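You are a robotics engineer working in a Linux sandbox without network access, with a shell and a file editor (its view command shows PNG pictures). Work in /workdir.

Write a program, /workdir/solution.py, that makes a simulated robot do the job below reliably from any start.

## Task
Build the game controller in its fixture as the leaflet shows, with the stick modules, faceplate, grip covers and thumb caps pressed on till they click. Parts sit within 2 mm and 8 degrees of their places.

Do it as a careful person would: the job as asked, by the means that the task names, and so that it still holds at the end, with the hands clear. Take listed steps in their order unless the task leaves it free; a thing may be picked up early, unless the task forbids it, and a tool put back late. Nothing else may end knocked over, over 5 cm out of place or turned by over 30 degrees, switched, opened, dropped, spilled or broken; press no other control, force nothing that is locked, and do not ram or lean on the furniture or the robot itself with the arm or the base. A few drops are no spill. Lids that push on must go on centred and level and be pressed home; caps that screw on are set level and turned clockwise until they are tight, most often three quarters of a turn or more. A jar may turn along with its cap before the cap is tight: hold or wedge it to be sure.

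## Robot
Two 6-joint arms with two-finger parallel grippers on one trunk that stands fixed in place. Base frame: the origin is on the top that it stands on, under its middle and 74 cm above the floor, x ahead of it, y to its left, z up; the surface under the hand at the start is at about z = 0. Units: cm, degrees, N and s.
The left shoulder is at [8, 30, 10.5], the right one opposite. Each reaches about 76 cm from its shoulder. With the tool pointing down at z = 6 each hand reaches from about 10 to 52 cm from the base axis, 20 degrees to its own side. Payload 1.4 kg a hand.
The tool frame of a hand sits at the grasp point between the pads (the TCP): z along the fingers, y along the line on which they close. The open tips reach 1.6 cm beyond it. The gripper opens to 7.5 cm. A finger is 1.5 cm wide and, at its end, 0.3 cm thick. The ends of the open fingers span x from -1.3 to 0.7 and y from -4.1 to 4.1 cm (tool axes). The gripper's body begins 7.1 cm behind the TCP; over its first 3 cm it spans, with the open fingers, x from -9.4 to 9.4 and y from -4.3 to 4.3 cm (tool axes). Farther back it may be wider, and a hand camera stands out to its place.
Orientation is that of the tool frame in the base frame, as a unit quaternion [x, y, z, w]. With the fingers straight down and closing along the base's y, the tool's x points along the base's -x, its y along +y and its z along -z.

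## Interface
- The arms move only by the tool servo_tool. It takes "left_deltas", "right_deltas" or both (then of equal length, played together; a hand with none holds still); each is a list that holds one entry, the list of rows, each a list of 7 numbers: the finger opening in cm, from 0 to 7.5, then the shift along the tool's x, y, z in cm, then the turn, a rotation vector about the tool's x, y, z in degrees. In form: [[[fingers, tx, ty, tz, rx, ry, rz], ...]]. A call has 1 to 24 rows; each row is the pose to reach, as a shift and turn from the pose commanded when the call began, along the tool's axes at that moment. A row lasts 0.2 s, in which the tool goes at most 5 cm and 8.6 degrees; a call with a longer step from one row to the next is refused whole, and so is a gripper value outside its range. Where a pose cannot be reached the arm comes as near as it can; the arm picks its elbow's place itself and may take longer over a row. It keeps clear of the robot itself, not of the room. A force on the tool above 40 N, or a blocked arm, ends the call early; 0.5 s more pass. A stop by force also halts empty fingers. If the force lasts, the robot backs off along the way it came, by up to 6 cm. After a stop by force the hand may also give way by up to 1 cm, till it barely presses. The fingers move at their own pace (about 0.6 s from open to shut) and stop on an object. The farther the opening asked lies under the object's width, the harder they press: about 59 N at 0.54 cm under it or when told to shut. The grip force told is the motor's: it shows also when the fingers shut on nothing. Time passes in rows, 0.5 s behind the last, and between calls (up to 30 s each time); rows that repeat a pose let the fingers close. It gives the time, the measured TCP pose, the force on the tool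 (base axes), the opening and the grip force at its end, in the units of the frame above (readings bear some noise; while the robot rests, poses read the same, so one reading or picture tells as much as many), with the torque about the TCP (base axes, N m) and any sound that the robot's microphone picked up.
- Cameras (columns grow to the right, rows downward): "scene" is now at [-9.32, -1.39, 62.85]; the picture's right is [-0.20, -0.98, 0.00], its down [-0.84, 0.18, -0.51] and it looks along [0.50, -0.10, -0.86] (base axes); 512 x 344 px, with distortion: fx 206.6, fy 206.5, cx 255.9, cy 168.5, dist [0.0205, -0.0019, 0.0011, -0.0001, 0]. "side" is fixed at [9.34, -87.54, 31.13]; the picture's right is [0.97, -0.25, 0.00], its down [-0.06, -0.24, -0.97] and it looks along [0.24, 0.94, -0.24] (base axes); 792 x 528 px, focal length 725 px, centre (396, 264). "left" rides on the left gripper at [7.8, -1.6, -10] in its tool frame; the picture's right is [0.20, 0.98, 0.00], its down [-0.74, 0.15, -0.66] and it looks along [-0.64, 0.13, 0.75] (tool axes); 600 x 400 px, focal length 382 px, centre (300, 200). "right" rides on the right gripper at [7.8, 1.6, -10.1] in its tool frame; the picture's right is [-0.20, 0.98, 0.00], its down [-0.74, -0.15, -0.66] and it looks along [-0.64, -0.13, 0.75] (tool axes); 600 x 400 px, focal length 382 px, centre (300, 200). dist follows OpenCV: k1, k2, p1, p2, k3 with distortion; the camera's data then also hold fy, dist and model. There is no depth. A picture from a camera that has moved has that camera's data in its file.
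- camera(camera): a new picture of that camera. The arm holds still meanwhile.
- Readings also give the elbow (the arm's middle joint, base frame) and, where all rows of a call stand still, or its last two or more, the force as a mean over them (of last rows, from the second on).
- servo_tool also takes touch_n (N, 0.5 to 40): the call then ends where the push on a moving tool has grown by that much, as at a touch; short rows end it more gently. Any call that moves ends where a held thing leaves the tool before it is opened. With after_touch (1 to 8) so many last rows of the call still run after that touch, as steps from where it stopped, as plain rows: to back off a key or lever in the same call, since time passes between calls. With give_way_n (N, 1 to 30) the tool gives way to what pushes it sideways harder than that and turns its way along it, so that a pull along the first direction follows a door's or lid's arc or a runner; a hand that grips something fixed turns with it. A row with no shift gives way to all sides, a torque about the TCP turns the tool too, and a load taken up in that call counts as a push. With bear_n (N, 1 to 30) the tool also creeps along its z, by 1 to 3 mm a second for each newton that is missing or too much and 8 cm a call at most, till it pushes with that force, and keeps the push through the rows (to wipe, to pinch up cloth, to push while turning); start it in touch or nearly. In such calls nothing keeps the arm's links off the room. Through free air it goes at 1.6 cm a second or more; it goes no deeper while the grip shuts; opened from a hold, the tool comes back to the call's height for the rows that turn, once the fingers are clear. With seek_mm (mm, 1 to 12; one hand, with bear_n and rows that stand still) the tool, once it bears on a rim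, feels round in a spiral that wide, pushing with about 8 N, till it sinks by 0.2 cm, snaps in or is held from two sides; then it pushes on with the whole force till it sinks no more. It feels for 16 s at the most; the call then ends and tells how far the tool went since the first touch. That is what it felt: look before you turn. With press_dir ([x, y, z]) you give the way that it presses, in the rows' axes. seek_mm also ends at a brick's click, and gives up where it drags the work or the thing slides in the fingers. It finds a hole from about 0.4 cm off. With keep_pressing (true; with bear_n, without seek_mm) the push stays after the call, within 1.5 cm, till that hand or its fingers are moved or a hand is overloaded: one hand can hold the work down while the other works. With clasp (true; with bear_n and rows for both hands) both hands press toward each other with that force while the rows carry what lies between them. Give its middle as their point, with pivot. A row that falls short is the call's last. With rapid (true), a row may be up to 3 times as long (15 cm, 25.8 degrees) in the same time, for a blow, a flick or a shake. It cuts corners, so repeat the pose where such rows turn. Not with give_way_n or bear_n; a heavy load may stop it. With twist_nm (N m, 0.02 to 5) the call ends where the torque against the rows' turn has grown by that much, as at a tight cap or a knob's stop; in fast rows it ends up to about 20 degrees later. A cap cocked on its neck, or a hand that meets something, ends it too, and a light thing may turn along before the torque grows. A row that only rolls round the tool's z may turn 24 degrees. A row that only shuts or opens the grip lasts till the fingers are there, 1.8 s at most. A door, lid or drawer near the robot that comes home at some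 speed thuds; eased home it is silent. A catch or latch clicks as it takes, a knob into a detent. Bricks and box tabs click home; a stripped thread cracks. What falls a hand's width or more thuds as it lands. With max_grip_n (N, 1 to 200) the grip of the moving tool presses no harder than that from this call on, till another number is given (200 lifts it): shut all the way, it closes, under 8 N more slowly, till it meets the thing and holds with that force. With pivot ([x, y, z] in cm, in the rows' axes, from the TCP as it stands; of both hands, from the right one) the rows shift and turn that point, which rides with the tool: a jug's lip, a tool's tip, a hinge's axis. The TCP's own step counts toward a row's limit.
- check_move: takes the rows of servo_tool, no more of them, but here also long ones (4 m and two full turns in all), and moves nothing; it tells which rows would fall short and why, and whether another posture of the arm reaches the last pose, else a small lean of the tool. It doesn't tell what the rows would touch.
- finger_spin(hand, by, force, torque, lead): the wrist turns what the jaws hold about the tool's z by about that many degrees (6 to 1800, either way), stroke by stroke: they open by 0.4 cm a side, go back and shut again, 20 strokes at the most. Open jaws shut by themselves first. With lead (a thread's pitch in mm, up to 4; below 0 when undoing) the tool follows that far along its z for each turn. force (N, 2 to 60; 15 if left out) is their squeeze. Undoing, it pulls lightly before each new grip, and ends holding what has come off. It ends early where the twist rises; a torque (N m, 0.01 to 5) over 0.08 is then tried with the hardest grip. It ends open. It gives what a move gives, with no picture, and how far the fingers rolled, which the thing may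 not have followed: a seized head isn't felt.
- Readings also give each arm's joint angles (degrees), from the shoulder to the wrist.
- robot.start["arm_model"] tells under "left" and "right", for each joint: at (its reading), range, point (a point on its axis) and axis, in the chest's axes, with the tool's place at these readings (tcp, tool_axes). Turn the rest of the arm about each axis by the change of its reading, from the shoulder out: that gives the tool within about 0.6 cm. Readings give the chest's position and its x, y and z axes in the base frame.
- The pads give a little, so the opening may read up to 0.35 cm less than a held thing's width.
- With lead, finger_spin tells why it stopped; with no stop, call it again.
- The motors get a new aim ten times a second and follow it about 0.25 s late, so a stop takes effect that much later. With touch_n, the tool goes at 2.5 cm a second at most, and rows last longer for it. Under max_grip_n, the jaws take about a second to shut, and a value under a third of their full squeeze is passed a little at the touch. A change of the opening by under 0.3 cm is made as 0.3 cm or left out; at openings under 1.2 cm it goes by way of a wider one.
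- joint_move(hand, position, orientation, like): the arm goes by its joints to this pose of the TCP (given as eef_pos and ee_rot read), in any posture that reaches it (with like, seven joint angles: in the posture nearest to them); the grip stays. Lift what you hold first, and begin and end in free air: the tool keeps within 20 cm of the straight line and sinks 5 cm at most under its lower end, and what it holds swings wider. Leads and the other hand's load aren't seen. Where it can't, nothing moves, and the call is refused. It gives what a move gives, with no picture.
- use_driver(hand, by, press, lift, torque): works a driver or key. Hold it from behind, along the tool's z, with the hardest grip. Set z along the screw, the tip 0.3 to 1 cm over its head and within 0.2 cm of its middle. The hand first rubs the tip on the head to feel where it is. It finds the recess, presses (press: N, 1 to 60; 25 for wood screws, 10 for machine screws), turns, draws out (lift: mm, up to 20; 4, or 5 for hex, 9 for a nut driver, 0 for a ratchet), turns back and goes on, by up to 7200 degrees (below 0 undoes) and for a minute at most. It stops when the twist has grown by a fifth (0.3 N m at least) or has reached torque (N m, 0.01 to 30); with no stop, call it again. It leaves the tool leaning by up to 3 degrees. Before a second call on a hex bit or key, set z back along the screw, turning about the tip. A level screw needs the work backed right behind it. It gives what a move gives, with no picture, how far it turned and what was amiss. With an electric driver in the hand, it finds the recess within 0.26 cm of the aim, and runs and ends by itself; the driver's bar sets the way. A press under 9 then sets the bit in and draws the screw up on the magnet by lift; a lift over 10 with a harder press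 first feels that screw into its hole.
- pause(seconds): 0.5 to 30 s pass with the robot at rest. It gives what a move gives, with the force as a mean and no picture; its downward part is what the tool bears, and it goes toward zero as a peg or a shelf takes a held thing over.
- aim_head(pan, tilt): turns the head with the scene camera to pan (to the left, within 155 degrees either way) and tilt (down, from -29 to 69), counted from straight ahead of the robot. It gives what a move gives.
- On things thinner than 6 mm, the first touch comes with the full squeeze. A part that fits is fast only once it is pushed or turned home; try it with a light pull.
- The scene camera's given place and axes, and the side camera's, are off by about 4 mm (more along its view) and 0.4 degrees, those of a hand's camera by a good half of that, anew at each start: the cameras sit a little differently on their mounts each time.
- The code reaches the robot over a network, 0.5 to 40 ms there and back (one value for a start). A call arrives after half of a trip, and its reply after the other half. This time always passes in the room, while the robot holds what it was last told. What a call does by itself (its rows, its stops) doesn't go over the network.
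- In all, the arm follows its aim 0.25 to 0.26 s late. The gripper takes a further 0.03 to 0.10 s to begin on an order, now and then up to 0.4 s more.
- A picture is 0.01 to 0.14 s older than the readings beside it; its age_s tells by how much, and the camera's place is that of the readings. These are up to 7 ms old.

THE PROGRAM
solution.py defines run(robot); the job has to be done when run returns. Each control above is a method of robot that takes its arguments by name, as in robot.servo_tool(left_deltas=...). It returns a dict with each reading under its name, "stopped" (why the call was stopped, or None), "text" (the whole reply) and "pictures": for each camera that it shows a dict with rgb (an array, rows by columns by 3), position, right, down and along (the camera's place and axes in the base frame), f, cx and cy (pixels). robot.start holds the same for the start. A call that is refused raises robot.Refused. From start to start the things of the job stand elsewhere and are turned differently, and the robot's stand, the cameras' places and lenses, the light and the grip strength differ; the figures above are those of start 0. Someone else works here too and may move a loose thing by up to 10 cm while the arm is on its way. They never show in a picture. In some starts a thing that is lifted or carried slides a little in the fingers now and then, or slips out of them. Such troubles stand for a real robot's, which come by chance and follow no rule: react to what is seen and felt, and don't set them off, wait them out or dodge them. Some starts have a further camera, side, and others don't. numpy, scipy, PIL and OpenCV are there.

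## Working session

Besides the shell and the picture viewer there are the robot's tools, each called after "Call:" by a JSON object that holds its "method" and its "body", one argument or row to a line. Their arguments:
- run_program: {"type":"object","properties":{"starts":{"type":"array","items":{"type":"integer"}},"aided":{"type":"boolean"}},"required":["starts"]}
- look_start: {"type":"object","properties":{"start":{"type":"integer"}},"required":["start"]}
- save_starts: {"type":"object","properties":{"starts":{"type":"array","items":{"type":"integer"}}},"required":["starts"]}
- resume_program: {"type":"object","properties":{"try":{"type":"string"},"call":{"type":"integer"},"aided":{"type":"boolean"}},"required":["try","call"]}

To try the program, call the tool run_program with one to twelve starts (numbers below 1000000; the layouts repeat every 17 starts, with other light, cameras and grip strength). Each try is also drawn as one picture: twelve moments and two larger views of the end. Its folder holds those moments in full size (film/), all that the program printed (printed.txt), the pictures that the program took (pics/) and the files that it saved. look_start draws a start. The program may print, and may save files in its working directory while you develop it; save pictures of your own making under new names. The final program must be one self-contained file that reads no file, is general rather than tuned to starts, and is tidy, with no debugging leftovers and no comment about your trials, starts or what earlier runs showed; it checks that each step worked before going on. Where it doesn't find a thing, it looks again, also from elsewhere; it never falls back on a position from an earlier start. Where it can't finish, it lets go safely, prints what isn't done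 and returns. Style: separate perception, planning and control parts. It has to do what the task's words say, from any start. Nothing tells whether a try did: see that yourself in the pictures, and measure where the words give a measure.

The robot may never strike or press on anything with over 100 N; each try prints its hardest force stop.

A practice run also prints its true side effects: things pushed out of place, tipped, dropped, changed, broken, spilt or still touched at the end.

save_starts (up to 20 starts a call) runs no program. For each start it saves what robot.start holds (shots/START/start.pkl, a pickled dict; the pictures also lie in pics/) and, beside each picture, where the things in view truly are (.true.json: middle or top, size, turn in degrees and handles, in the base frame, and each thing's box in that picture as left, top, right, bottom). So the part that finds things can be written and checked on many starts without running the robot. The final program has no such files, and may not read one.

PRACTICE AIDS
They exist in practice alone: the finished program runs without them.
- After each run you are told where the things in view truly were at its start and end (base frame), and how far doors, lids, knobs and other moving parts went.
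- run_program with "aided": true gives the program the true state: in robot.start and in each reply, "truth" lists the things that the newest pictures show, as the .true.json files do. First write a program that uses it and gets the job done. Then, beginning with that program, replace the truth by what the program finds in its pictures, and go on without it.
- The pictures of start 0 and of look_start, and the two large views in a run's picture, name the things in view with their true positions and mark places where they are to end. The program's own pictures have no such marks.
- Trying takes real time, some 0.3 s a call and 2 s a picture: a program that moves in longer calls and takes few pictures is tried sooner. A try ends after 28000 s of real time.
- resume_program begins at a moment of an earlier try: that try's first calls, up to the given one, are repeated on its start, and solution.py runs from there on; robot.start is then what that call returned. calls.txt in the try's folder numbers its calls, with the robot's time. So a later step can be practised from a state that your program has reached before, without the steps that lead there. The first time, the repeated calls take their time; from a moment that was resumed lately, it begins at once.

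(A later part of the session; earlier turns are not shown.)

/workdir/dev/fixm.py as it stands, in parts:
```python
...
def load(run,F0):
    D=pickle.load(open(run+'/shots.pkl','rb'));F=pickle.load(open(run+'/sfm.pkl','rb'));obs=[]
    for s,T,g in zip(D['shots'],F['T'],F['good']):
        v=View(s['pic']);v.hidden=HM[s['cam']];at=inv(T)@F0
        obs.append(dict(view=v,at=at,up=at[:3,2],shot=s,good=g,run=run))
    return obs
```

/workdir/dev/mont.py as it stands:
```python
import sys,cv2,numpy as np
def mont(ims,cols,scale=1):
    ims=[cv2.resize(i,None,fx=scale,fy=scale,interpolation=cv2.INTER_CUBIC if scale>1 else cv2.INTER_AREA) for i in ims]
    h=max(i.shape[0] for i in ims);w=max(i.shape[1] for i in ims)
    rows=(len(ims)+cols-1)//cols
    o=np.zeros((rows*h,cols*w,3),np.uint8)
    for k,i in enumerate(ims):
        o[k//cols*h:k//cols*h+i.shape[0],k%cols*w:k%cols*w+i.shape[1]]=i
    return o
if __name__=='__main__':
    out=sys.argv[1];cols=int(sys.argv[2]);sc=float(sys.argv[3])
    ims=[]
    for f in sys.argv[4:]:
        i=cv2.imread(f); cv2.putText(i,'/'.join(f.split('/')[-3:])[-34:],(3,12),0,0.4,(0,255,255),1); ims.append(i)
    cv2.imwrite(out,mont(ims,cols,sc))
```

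View /workdir/dev/v/a.png

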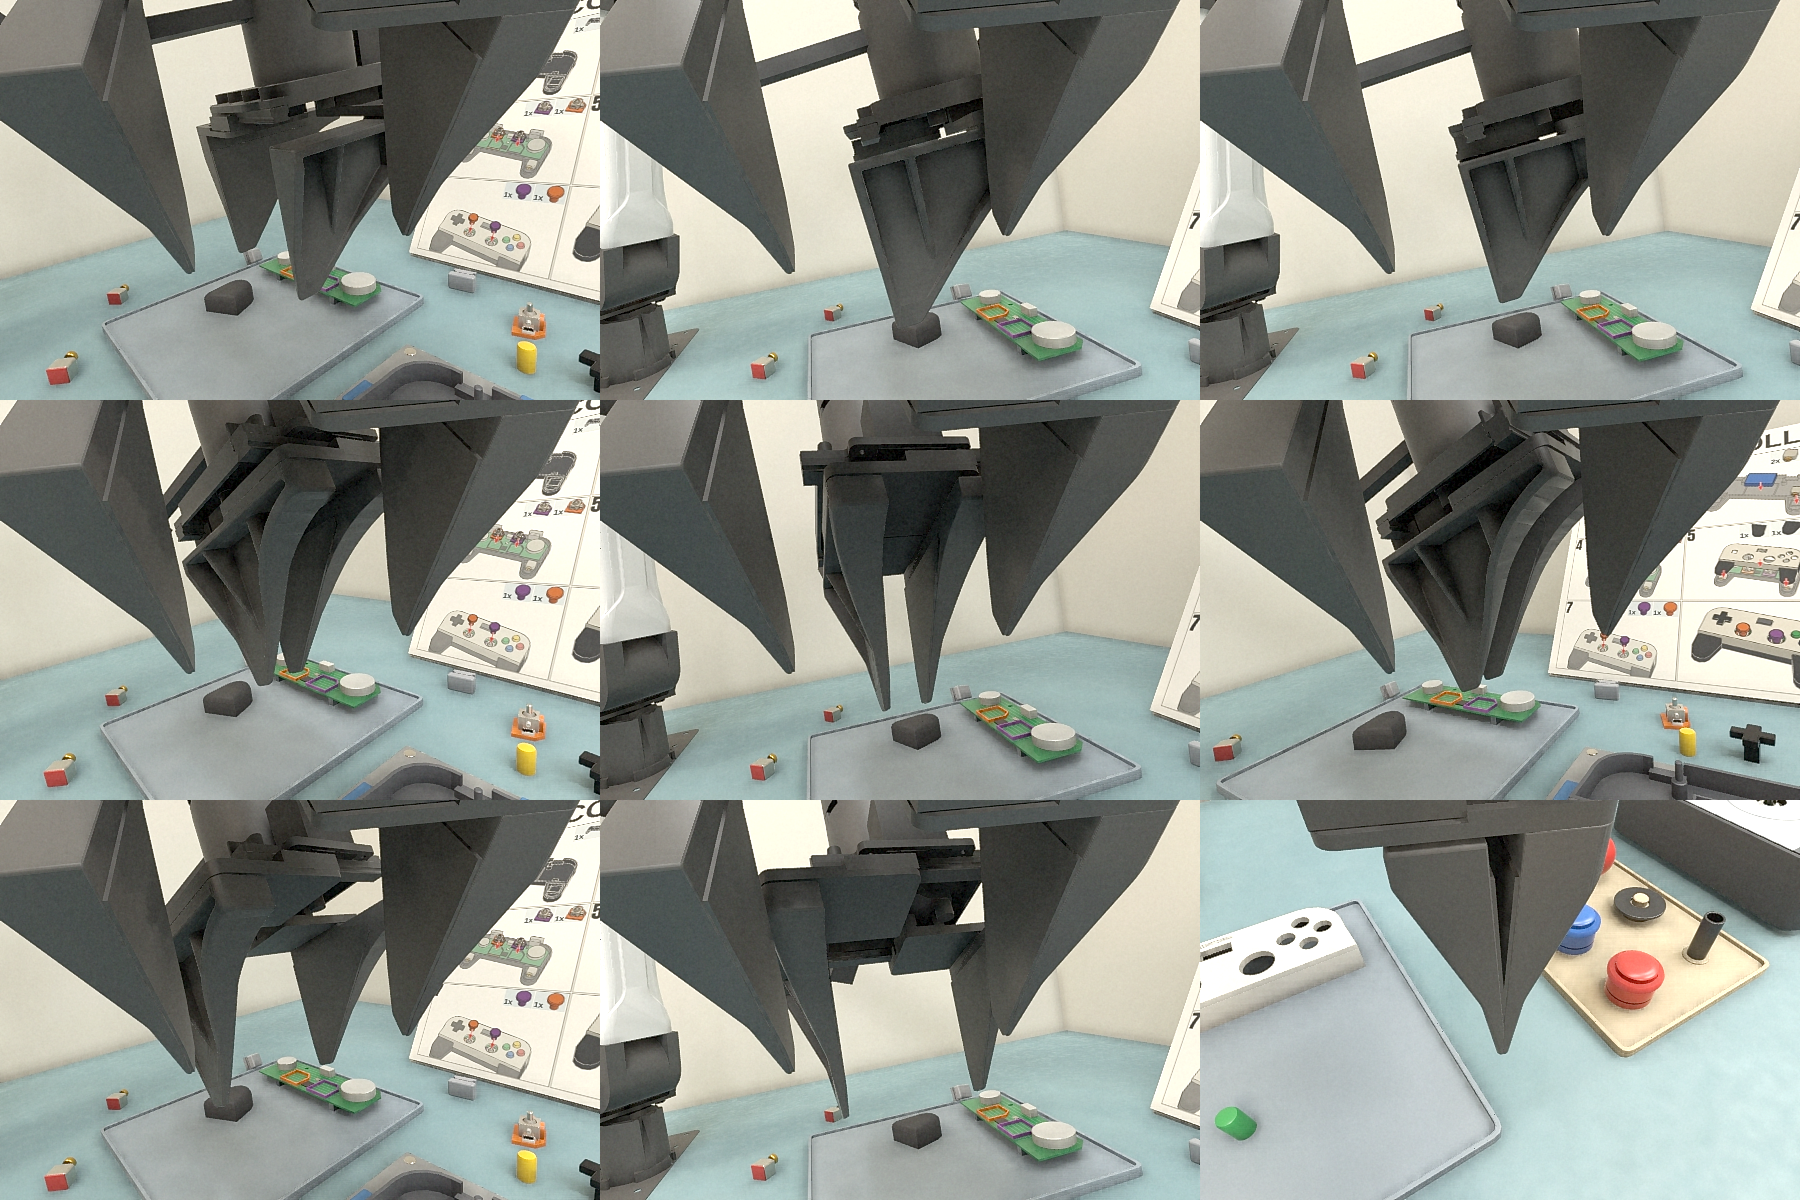

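Call:
{"method": "run_program", "body": {
  "starts": [0,9],
  "aided": true
}}

```text
start 0: the program ran to its end; ended at 158 s after 125 calls; force stops 0; side effects: none; picture: runs/008_start0/film.png
truly, at the start (base frame, cm): battery pack middle [43.4, -12.3, 0.5], turned -24.0 degrees; main circuit board middle [41.6, 17.2, 1.8], turned -90.0 degrees; rumble motor middle [19.7, 21.7, 0.7], turned 141.0 degrees; shoulder button middle [41.1, 28.2, 1.1], turned -147.0 degrees; rumble motor middle [26.4, 32.1, 0.7], turned 128.0 degrees; shoulder button middle [50.0, 6.1, 0.8], turned 97.0 degrees; yellow face button middle [42.1, -2.3, 0.9], turned -110.0 degrees; red face button middle [20.4, -33.1, 0.9], turned -147.0 degrees; blue face button middle [31.4, -22.1, 1.3], turned 135.0 degrees; green face button middle [30.3, -28.2, 1.3], turned 12.0 degrees; direction pad middle [43.0, -6.2, 1.0], turned 174.0 degrees; centre button middle [45.0, -17.5, 0.8], turned 21.0 degrees; white faceplate middle [40.9, -29.2, 1.5], turned -90.0 degrees; orange stick module middle [46.7, -0.8, 1.1], turned -163.0 degrees; orange thumb cap middle [18.0, -6.2, 0.9], turned 178.0 degrees; left grip cover middle [33.8, 20.7, 1.4], turned 116.0 degrees
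truly, at the end (base frame, cm): battery pack middle [43.4, -12.3, 0.5], turned -24.0 degrees; main circuit board middle [41.6, 17.2, 1.8], turned -90.0 degrees; rumble motor middle [19.7, 21.7, 0.7], turned 141.0 degrees; shoulder button middle [41.1, 28.2, 1.1], turned -147.0 degrees; rumble motor middle [26.4, 32.1, 0.7], turned 128.0 degrees; shoulder button middle [50.0, 6.1, 0.8], turned 97.0 degrees; yellow face button middle [42.1, -2.3, 0.9], turned -110.0 degrees; red face button middle [20.4, -33.1, 0.9], turned -147.0 degrees; blue face button middle [31.4, -22.1, 1.3], turned 135.0 degrees; green face button middle [30.3, -28.2, 1.3], turned 12.0 degrees; direction pad middle [41.3, -5.9, 0.9], turned 171.0 degrees; centre button middle [45.0, -17.5, 0.8], turned 21.0 degrees; white faceplate middle [40.9, -29.2, 1.5], turned -90.0 degrees; orange stick module middle [46.7, -0.8, 1.1], turned -163.0 degrees; orange thumb cap middle [18.0, -6.2, 0.9], turned 178.0 degrees; left grip cover middle [33.8, 20.7, 1.4], turned 116.0 degrees
real 66 s; pictures 60

start 9: the program ran to its end; ended at 65 s after 124 calls; force stops 1, the hardest at 45 N; side effects: pad tray left is still touched; picture: runs/008_start9/film.png
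truly, at the start (base frame, cm): battery pack middle [44.7, 8.5, 0.5], turned 56.0 degrees; main circuit board middle [42.4, 25.4, 1.8], turned -97.0 degrees; rumble motor middle [18.3, 31.0, 0.7], turned -59.0 degrees; shoulder button middle [24.0, 43.4, 0.8], turned 178.0 degrees; rumble motor middle [29.0, 26.4, 1.1], turned -160.0 degrees; shoulder button middle [40.1, -0.2, 0.8], turned 77.0 degrees; yellow face button middle [30.7, -8.3, 0.9], turned 177.0 degrees; red face button middle [11.6, -16.9, 0.9], turned -111.0 degrees; blue face button middle [49.9, 6.4, 0.9], turned 180.0 degrees; green face button middle [15.2, -21.6, 0.9], turned 133.0 degrees; direction pad middle [44.2, 1.5, 1.0], turned -96.0 degrees; centre button middle [33.2, -33.5, 0.8], turned 87.0 degrees; white faceplate middle [40.9, -19.2, 1.5], turned -90.0 degrees; orange stick module middle [17.9, 0.9, 1.1], turned 166.0 degrees; orange thumb cap middle [29.9, -18.4, 1.3], turned -32.0 degrees; left grip cover middle [32.7, 19.4, 1.4], turned 70.0 degrees
truly, at the end (base frame, cm): battery pack middle [44.7, 8.5, 0.5], turned 56.0 degrees; main circuit board middle [44.0, 23.5, 1.8], turned -93.0 degrees; rumble motor middle [18.3, 31.0, 0.7], turned -59.0 degrees; shoulder button middle [24.0, 43.4, 0.8], turned 178.0 degrees; rumble motor middle [30.8, 21.0, 1.1], turned -164.0 degrees; shoulder button middle [40.1, -0.2, 0.8], turned 77.0 degrees; yellow face button middle [30.7, -8.3, 0.9], turned 177.0 degrees; red face button middle [11.6, -16.9, 0.9], turned -111.0 degrees; blue face button middle [49.9, 6.4, 0.9], turned 180.0 degrees; green face button middle [15.2, -21.6, 0.9], turned 133.0 degrees; direction pad middle [44.2, 1.5, 1.0], turned -96.0 degrees; centre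 button middle [33.2, -33.5, 0.8], turned 87.0 degrees; white faceplate middle [40.9, -19.2, 1.5], turned -90.0 degrees; orange stick module middle [17.9, 0.9, 1.1], turned 166.0 degrees; orange thumb cap middle [29.9, -18.4, 1.3], turned -32.0 degrees; left grip cover middle [35.3, 16.9, 1.4], turned 87.0 degrees
 4 at its end (1 is at the shoulder); short by 0.7 cm and 6.0 degrees)', 'stops so far: 1, the hardest at 45 N']
55.8 ['left hand out of reach, approached as far as the arm can: row 1 (row 1: joint 4 at its end (1 is at the shoulder); short by 0.4 cm and 8.0 degrees)', 'stops so far: 1, the hardest at 45 N']
57.3 ['left hand out of reach, approached as far as the arm can: row 1 (row 1: joint 4 at its end (1 is at the shoulder); short by 2.7 cm and 4.0 degrees)', 'stops so far: 1, the hardest at 45 N']
58.0 ['left hand out of reach, approached as far as the arm can: row 1 (row 1: joint 4 at its end (1 is at the shoulder); short by 0.9 cm and 8.0 degrees)', 'stops so far: 1, the hardest at 45 N']
58.7 ['left hand out of reach, approached as far as the arm can: row 1 (row 1: joint 4 at its end (1 is at the shoulder); short by 0.5 cm and 7.0 degrees)', 'stops so far: 1, the hardest at 45 N']
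59.5 ['left hand out of reach, approached as far as the arm can: row 1 (row 1: joint 4 at its end (1 is at the shoulder); short by 0.5 cm and 7.0 degrees)', 'stops so far: 1, the hardest at 45 N']
60.2 ['left hand out of reach, approached as far as the arm can: row 1 (row 1: joint 4 at its end (1 is at the shoulder); short by 0.6 cm and 8.0 degrees)', 'stops so far: 1, the hardest at 45 N']
60.9 ['left hand out of reach, approached as far as the arm can: row 1 (row 1: joint 4 at its end (1 is at the shoulder); short by 0.3 cm and 7.0 degrees)', 'stops so far: 1, the hardest at 45 N']
61.6 ['left hand out of reach, approached as far as the arm can: row 1 (row 1: joint 4 at its end (1 is at the shoulder); short by 0.5 cm and 5.0 degrees)', 'stops so far: 1, the hardest at 45 N']
62.4 ['left hand out of reach, approached as far as the arm can: row 1 (row 1: joint 4 at its end (1 is at the shoulder); short by 0.3 cm and 5.0 degrees)', 'stops so far: 1, the hardest at 45 N']
63.1 ['left hand out of reach, approached as far as the arm can: row 1 (row 1: joint 4 at its end (1 is at the shoulder); short by 0.5 cm and 8.0 degrees)', 'stops so far: 1, the hardest at 45 N']
63.8 ['left hand out of reach, approached as far as the arm can: row 1 (row 1: joint 4 at its end (1 is at the shoulder); short by 0.7 cm and 6.0 degrees)', 'stops so far: 1, the hardest at 45 N']
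64.6 ['left hand out of reach, approached as far as the arm can: row 1 (row 1: joint 4 at its end (1 is at the shoulder); short by 0.9 cm and 7.0 degrees)', 'stops so far: 1, the hardest at 45 N']
real 47 s; pictures 60
```

```bash
cd /workdir; head -c 1500 runs/008_start9/printed.txt; cd dev; python3 - <<'E'
from core import *
L=pickle.load(open('../runs/008_start9/log.pkl','rb'))
n=0
for l in L:
    if l[0]=='servo_tool':
        r=l[2];print(r['time_s'],len(l[1]['left_deltas'][0]),r['left_eef_pos'],l[5]['left'][:3,3],r['left_joint angles'],r['stopped']);n+=1
        if r['stopped'] or n>12: break
E
```

```text
6.8 ["left hand out of reach, approached as far as the arm can: row 2 (row 2: the arm would meet the robot's body; short by 0.1 cm and 6.0 degrees)"]
7.5 ["left hand out of reach, approached as far as the arm can: row 1 (row 1: the arm would meet the robot's body; short by 0.9 cm and 7.0 degrees)"]
13.2 ["left hand out of reach, approached as far as the arm can: row 2 (row 2: the arm would meet the robot's body; short by 0.6 cm and 7.0 degrees)"]
13.9 ["left hand out of reach, approached as far as the arm can: row 1 (row 1: the arm would meet the robot's body; short by 0.3 cm and 7.0 degrees)"]
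14.7 ["left hand out of reach, approached as far as the arm can: row 1 (row 1: the arm would meet the robot's body; short by 0.4 cm and 5.0 degrees)"]
15.6 ["left hand out of reach, approached as far as the arm can: row 2 (row 2: the arm would meet the robot's body; short by 0.6 cm and 8.0 degrees)"]
17.6 ["left hand out of reach, approached as far as the arm can: row 1 (row 1: the arm would meet the robot's body; short by 0.9 cm and 1.0 degrees)"]
18.3 ["left hand out of reach, approached as far as the arm can: row 1 (row 1: the arm would meet the robot's body; short by 0.5 cm and 5.0 degrees)"]
19.0 ["left hand out of reach, approached as far as the arm can: row 1 (row 1: the arm would meet the robot's body; short by 0.1 cm and 7.0 degrees)"]
19.9 ["left hand out of reach, approached as far as the arm can: row 2 (row 2: the arm would meet the robot's body; short by 0.2 cm and 3.0 deg4.5 9 [21.82, 31.84, 6.35] [21.64  32.185  6.286] [-2.0, 3.5, 0.0, 121.0, 73.0, 92.1, -8.6] None
5.8 4 [19.6, 30.4, 6.31] [19.402 30.135  6.09 ] [-0.9, -11.5, 0.0, 130.9, 67.9, 90.5, -0.3] None
6.8 8 [19.63, 30.31, 6.34] [20.425 30.448  6.092] [0.8, -12.8, 0.0, 131.4, 67.5, 90.6, -4.5] None
7.5 5 [19.67, 30.34, 6.32] [18.131 29.477  6.125] [0.8, -12.8, 0.0, 131.4, 67.4, 90.6, -4.9] None
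10.0 10 [19.28, 30.23, 6.4] [17.57  29.762  6.152] [6.0, -12.7, 0.0, 131.4, 73.9, 82.4, -61.4] None
12.3 8 [16.61, 34.11, 7.23] [18.79  34.205  5.917] [-21.2, -31.4, 0.0, 138.3, 70.7, 79.3, -45.5] None
13.2 20 [16.32, 33.65, 7.23] [18.316 32.433  6.238] [-20.9, -31.2, 0.0, 138.4, 70.8, 79.6, -38.9] None
13.9 10 [16.3, 33.63, 7.23] [18.139 31.363  6.378] [-20.9, -31.1, 0.0, 138.4, 70.8, 79.7, -38.5] None
14.7 6 [16.25, 33.65, 7.18] [18.205 30.495  6.687] [-21.2, -31.6, 0.0, 138.6, 70.7, 79.7, -38.4] None
15.6 6 [16.25, 34.36, 7.14] [17.857 28.689  6.515] [-25.5, -33.3, 0.0, 139.3, 70.6, 77.7, -45.9] None
17.6 7 [16.91, 33.08, 6.64] [23.253 40.193  5.769] [-19.4, -32.5, 0.0, 140.1, 68.6, 77.6, -41.5] None
18.3 8 [17.07, 33.02, 6.64] [24.791 42.409  6.985] [-19.2, -32.5, 0.0, 140.1, 68.0, 77.7, -40.0] None
19.0 6 [17.07, 33.02, 6.63] [24.661 42.986  7.09 ] [-19.2, -32.5, 0.0, 140.1, 68.0, 77.7, -40.0] None
```

```bash
cd /workdir && ls -la . src dev dev/exp runs && cat src/10_geometry.py
```

```text
.:
total 40
drwxr-xr-x  8 agent agent 4096 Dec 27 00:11 .
drwxr-xr-x 22 root  root  4096 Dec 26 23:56 ..
drwxr-xr-x  4 agent agent 4096 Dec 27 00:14 dev
drwxr-xr-x  2 agent agent 4096 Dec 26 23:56 pics
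drwxr-xr-x 14 agent agent 4096 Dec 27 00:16 runs
drwxr-xr-x 19 agent agent 4096 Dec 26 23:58 shots
-rw-r--r--  1 agent agent 8084 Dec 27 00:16 solution.py
drwxr-xr-x  2 agent agent 4096 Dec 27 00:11 src
drwxr-xr-x  3 agent agent 4096 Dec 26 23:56 start0

dev:
total 1480
drwxr-xr-x 4 agent agent    4096 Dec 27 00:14 .
drwxr-xr-x 8 agent agent    4096 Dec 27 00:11 ..
-rw-r--r-- 1 agent agent    1934 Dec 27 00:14 cal1.py
-rw-r--r-- 1 agent agent    1226 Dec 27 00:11 core.py
-rw-r--r-- 1 agent agent    1687 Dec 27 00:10 crop.py
drwxr-xr-x 2 agent agent    4096 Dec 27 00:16 exp
-rw-r--r-- 1 agent agent    1124 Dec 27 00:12 f2.py
-rw-r--r-- 1 agent agent    1614 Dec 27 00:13 f3.py
-rw-r--r-- 1 agent agent     796 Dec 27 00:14 f4.py
-rw-r--r-- 1 agent agent   13162 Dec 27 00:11 fix1.pkl
-rw-r--r-- 1 agent agent   42607 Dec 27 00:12 fix2.pkl
-rw-r--r-- 1 agent agent   43398 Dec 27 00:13 fix3.pkl
-rw-r--r-- 1 agent agent   43348 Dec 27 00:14 fix4.pkl
-rw-r--r-- 1 agent agent    3389 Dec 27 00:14 fixm.py
-rwxr-xr-x 1 agent agent      83 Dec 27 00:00 mk.sh
-rw-r--r-- 1 agent agent    2972 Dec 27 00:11 modelfit.py
-rw-r--r-- 1 agent agent     717 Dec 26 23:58 mont.py
-rw-r--r-- 1 agent agent    2171 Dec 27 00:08 ortho.py
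-rw-r--r-- 1 agent agent 1273225 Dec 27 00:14 poses.pkl
-rw-r--r-- 1 agent agent     287 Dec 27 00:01 rot.py
-rw-r--r-- 1 agent agent    5531 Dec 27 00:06 sfm.py
-rw-r--r-- 1 agent agent     594 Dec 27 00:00 t1.py
-rw-r--r-- 1 agent agent     477 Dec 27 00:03 t2.py
drwxr-xr-x 2 agent agent    4096 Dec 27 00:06 v
-rw-r--r-- 1 agent agent    6469 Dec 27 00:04 xlib.py

dev/exp:
total 28
drwxr-xr-x 2 agent agent 4096 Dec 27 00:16 .
drwxr-xr-x 4 agent agent 4096 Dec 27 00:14 ..
-rw-r--r-- 1 agent agent  861 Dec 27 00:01 e1.py
-rw-r--r-- 1 agent agent  957 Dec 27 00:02 e2.py
-rw-r--r-- 1 agent agent 1159 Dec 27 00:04 e3.py
-rw-r--r-- 1 agent agent 2376 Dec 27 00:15 e4.py
-rw-r--r-- 1 agent agent 1615 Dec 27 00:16 e5.py

runs:
total 56
drwxr-xr-x 14 agent agent 4096 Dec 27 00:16 .
drwxr-xr-x  8 agent agent 4096 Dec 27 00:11 ..
drwxr-xr-x  3 agent agent 4096 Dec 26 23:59 002_start3
drwxr-xr-x  4 agent agent 4096 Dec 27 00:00 003_start0
drwxr-xr-x  4 agent agent 4096 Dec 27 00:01 004_start0
drwxr-xr-x  4 agent agent 4096 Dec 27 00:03 005_start0
drwxr-xr-x  4 agent agent 4096 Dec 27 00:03 005_start1
drwxr-xr-x  4 agent agent 4096 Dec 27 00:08 006_start0
drwxr-xr-x  4 agent agent 4096 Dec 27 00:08 006_start6
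drwxr-xr-x  4 agent agent 4096 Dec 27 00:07 006_start9
drwxr-xr-x  4 agent agent 4096 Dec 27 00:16 007_start0
drwxr-xr-x  4 agent agent 4096 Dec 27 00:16 007_start9
drwxr-xr-x  4 agent agent 4096 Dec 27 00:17 008_start0
drwxr-xr-x  4 agent agent 4096 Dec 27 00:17 008_start9

src:
total 28
drwxr-xr-x 2 agent agent  4096 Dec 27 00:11 .
drwxr-xr-x 8 agent agent  4096 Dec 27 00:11 ..
-rw-r--r-- 1 agent agent  7685 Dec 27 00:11 10_geometry.py
-rw-r--r-- 1 agent agent 10968 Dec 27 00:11 30_fitting.py
import re

import cv2
import numpy as np
from scipy.spatial import Delaunay
from scipy.spatial.transform import Rotation

# =====================================================================================
# Geometry: rigid transforms and meshes (cm; degrees unless a name says otherwise)
# =====================================================================================

DEG = np.pi / 180


def rot(vector):
    """Rotation matrix of a rotation vector in degrees."""
    return cv2.Rodrigues(np.asarray(vector, float) * DEG)[0]


def rotvec(matrix):
    return Rotation.from_matrix(matrix).as_rotvec() / DEG


def pose(position=(0, 0, 0), rotation=None):
    result = np.eye(4)
    result[:3, 3] = position
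    if rotation is not None:
        result[:3, :3] = rotation
    return result


def flat(x=0.0, y=0.0, z=0.0, yaw=0.0):
    return pose((x, y, z), rot((0, 0, yaw)))


def inv(transform):
    back = transform[:3, :3].T
    return pose(-back @ transform[:3, 3], back)


def apply(transform, points):
    return np.asarray(points) @ transform[:3, :3].T + transform[:3, 3]


def step_of(twist):
    """Transform of a shift and a rotation vector."""
    return pose(twist[:3], rot(twist[3:]))


def twist_of(transform):
    return np.r_[transform[:3, 3], rotvec(transform[:3, :3])]


def skew(v):
    return np.array([[0, -v[2], v[1]], [v[2], 0, -v[0]], [-v[1], v[0], 0]])


def adjoint(transform):
    """Carries a small twist from a transform's inner frame to its outer frame."""
    turn = transform[:3, :3]
    result = np.zeros((6, 6))
    result[:3, :3] = result[3:, 3:] = turn
    result[:3, 3:] = skew(transform[:3, 3]) @ turn * DEG
    return result


def yaw_of(transform):
    m = transform
    return np.arctan2(m[1, 0] - m[0, 1], m[0, 0] + m[1, 1]) / DEG


def tilt_of(transform):
    return np.arccos(np.clip(transform[2, 2], -1, 1)) / DEG


def wrap(angle, period=360.0):
    return (angle + period / 2) % period - period / 2


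def unit(v):
    return v / np.maximum(np.linalg.norm(v, axis=-1, keepdims=True), 1e-12)


def spread(*sigmas):
    """Covariance with these standard deviations."""
    return np.diag(np.square(np.array(sigmas, float)))


def rect(x0, x1, y0, y1):
    return np.array([(x0, y0), (x1, y0), (x1, y1), (x0, y1)], float)


def arc(x, y, radius, first, last, count):
    angle = np.linspace(first, last, count) * DEG
    return np.c_[x + radius * np.cos(angle), y + radius * np.sin(angle)]


def circle(x, y, radius, count=20):
    return arc(x, y, radius, 0, 360, count + 1)[:-1]


def counterclockwise(outline):
    outline = np.asarray(outline, float)
    x, y = outline[:, 0], outline[:, 1]
    return outline if x @ np.roll(y, -1) > y @ np.roll(x, -1) else outline[::-1]


def inset(outline, distance):
    """Outline with each side moved inward."""
    outline = counterclockwise(outline)
    side = unit(np.roll(outline, -1, 0) - outline)
    after = np.c_[-side[:, 1], side[:, 0]]
    before = np.roll(after, 1, 0)
    return outline + distance * (before + after) / (1 + (before * after).sum(1))[:, None]


def inside(outline, points):
    a, b = outline[None], np.roll(outline, -1, 0)[None]
    x, y = points[:, :1], points[:, 1:2]
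    straddles = (a[..., 1] > y) != (b[..., 1] > y)
    along = (y - a[..., 1]) / np.where(straddles, b[..., 1] - a[..., 1], 1)
    return (straddles & (x < a[..., 0] + along * (b[..., 0] - a[..., 0]))).sum(1) % 2 == 1


def triangles_of(loops):
    """Counterclockwise triangles (n, 3, 2) that fill the first loop without the others."""
    if len(loops) == 1 and cv2.isContourConvex(loops[0].astype(np.float32)):
        loop = loops[0]
        return np.array([loop[[0, k, k + 1]] for k in range(1, len(loop) - 1)])
    loops = list(loops)
    for _ in range(8):
        points = np.vstack(loops)
        corners = Delaunay(points).simplices
        have = {frozenset(pair) for t in corners for pair in (t[:2], t[1:], t[::2])}
        first, complete = 0, True
        for k, loop in enumerate(loops):
            n = len(loop)
            missing = [i for i in range(n) if {first + i, first + (i + 1) % n} not in have]
            middles = (loop + np.roll(loop, -1, 0))[missing] / 2
            loops[k] = np.insert(loop, np.array(missing, int) + 1, middles, 0)
            first, complete = first + n, complete and not missing
        if complete:
            break
    triangles = points[corners]
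    within = sum(inside(loop, triangles.mean(1)) for loop in loops) % 2 == 1
    return np.array([counterclockwise(t) for t in triangles[within]])


class Mesh:
    """Coloured triangles, and the edges between faces with the normals on both sides."""

    def __init__(self, triangles, colours, edges, edge_normals):
        self.triangles, self.colours = triangles, colours
        self.edges, self.edge_normals = edges, edge_normals
        self.normals = unit(np.cross(triangles[:, 1] - triangles[:, 0], triangles[:, 2] - triangles[:, 0]))
        self.points = triangles.reshape(-1, 3)

    def moved(self, transform):
        turn = transform[:3, :3]
        order = slice(None, None, 1 if np.linalg.det(turn) > 0 else -1)
        return Mesh(apply(transform, self.triangles[:, order]), self.colours,
                    apply(transform, self.edges), self.edge_normals @ turn.T)

    def mirrored(self):
        return self.moved(np.diag([1.0, -1.0, 1.0, 1.0]))


def join(*meshes):
    return Mesh(*(np.concatenate([getattr(m, name) for m in meshes])
                  for name in ("triangles", "colours", "edges", "edge_normals")))


def both_sides(mesh):
    return join(mesh, mesh.mirrored())


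def loft(levels, colour, holes=(), top_colour=None):
    """Solid through the outlines [(outline, z), ...] from below, with holes right through."""
    low, high = levels[0][1], levels[-1][1]
    outer = [(counterclockwise(outline), z) for outline, z in levels]
    holes = [counterclockwise(hole)[::-1] for hole in holes]
    triangles, edges, normals = [], [], []
    for wall in [outer] + [[(hole, low), (hole, high)] for hole in holes]:
        rings = np.array([np.c_[outline, np.full(len(outline), z)] for outline, z in wall])
        ahead = np.roll(rings, -1, 1)
        a, b, c, d = rings[:-1], ahead[:-1], ahead[1:], rings[1:]
        facing = unit(np.cross(c - a, d - b))
        up = np.broadcast_to([0.0, 0.0, 1.0], rings[:1].shape)
        stack = np.concatenate([-up, facing, up])
        triangles += [np.stack([a, b, c], 2), np.stack([a, c, d], 2)]
        edges += [np.stack([rings, ahead], 2), np.stack([a, d], 2)]
        normals += [np.stack([stack[:-1], stack[1:]], 2), np.stack([np.roll(facing, 1, 1), facing], 2)]
    for (outline, z), order in ((outer[0], -1), (outer[-1], 1)):
        cap = triangles_of([outline] + holes)[:, ::order]
        triangles.append(np.concatenate([cap, np.full(cap.shape[:2] + (1,), z)], 2))
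    triangles = np.concatenate([t.reshape(-1, 3, 3) for t in triangles])
    colours = np.tile(np.array(colour, float), (len(triangles), 1))
    if top_colour is not None:
        colours[-len(cap):] = top_colour
    return Mesh(triangles, colours, np.concatenate([e.reshape(-1, 2, 3) for e in edges]),
                np.concatenate([n.reshape(-1, 2, 3) for n in normals]))


def prism(outline, low, high, colour, holes=(), top_colour=None):
    return loft([(outline, low), (outline, high)], colour, holes, top_colour)


def frame(outline, width, low, high, colour):
    return prism(outline, low, high, colour, [inset(outline, width)])


def lathe(profile, colour, x=0.0, y=0.0, count=20):
    """Round solid with the profile [(radius, z), ...]."""
    return loft([(circle(x, y, radius, count), z) for radius, z in profile], colour)
```

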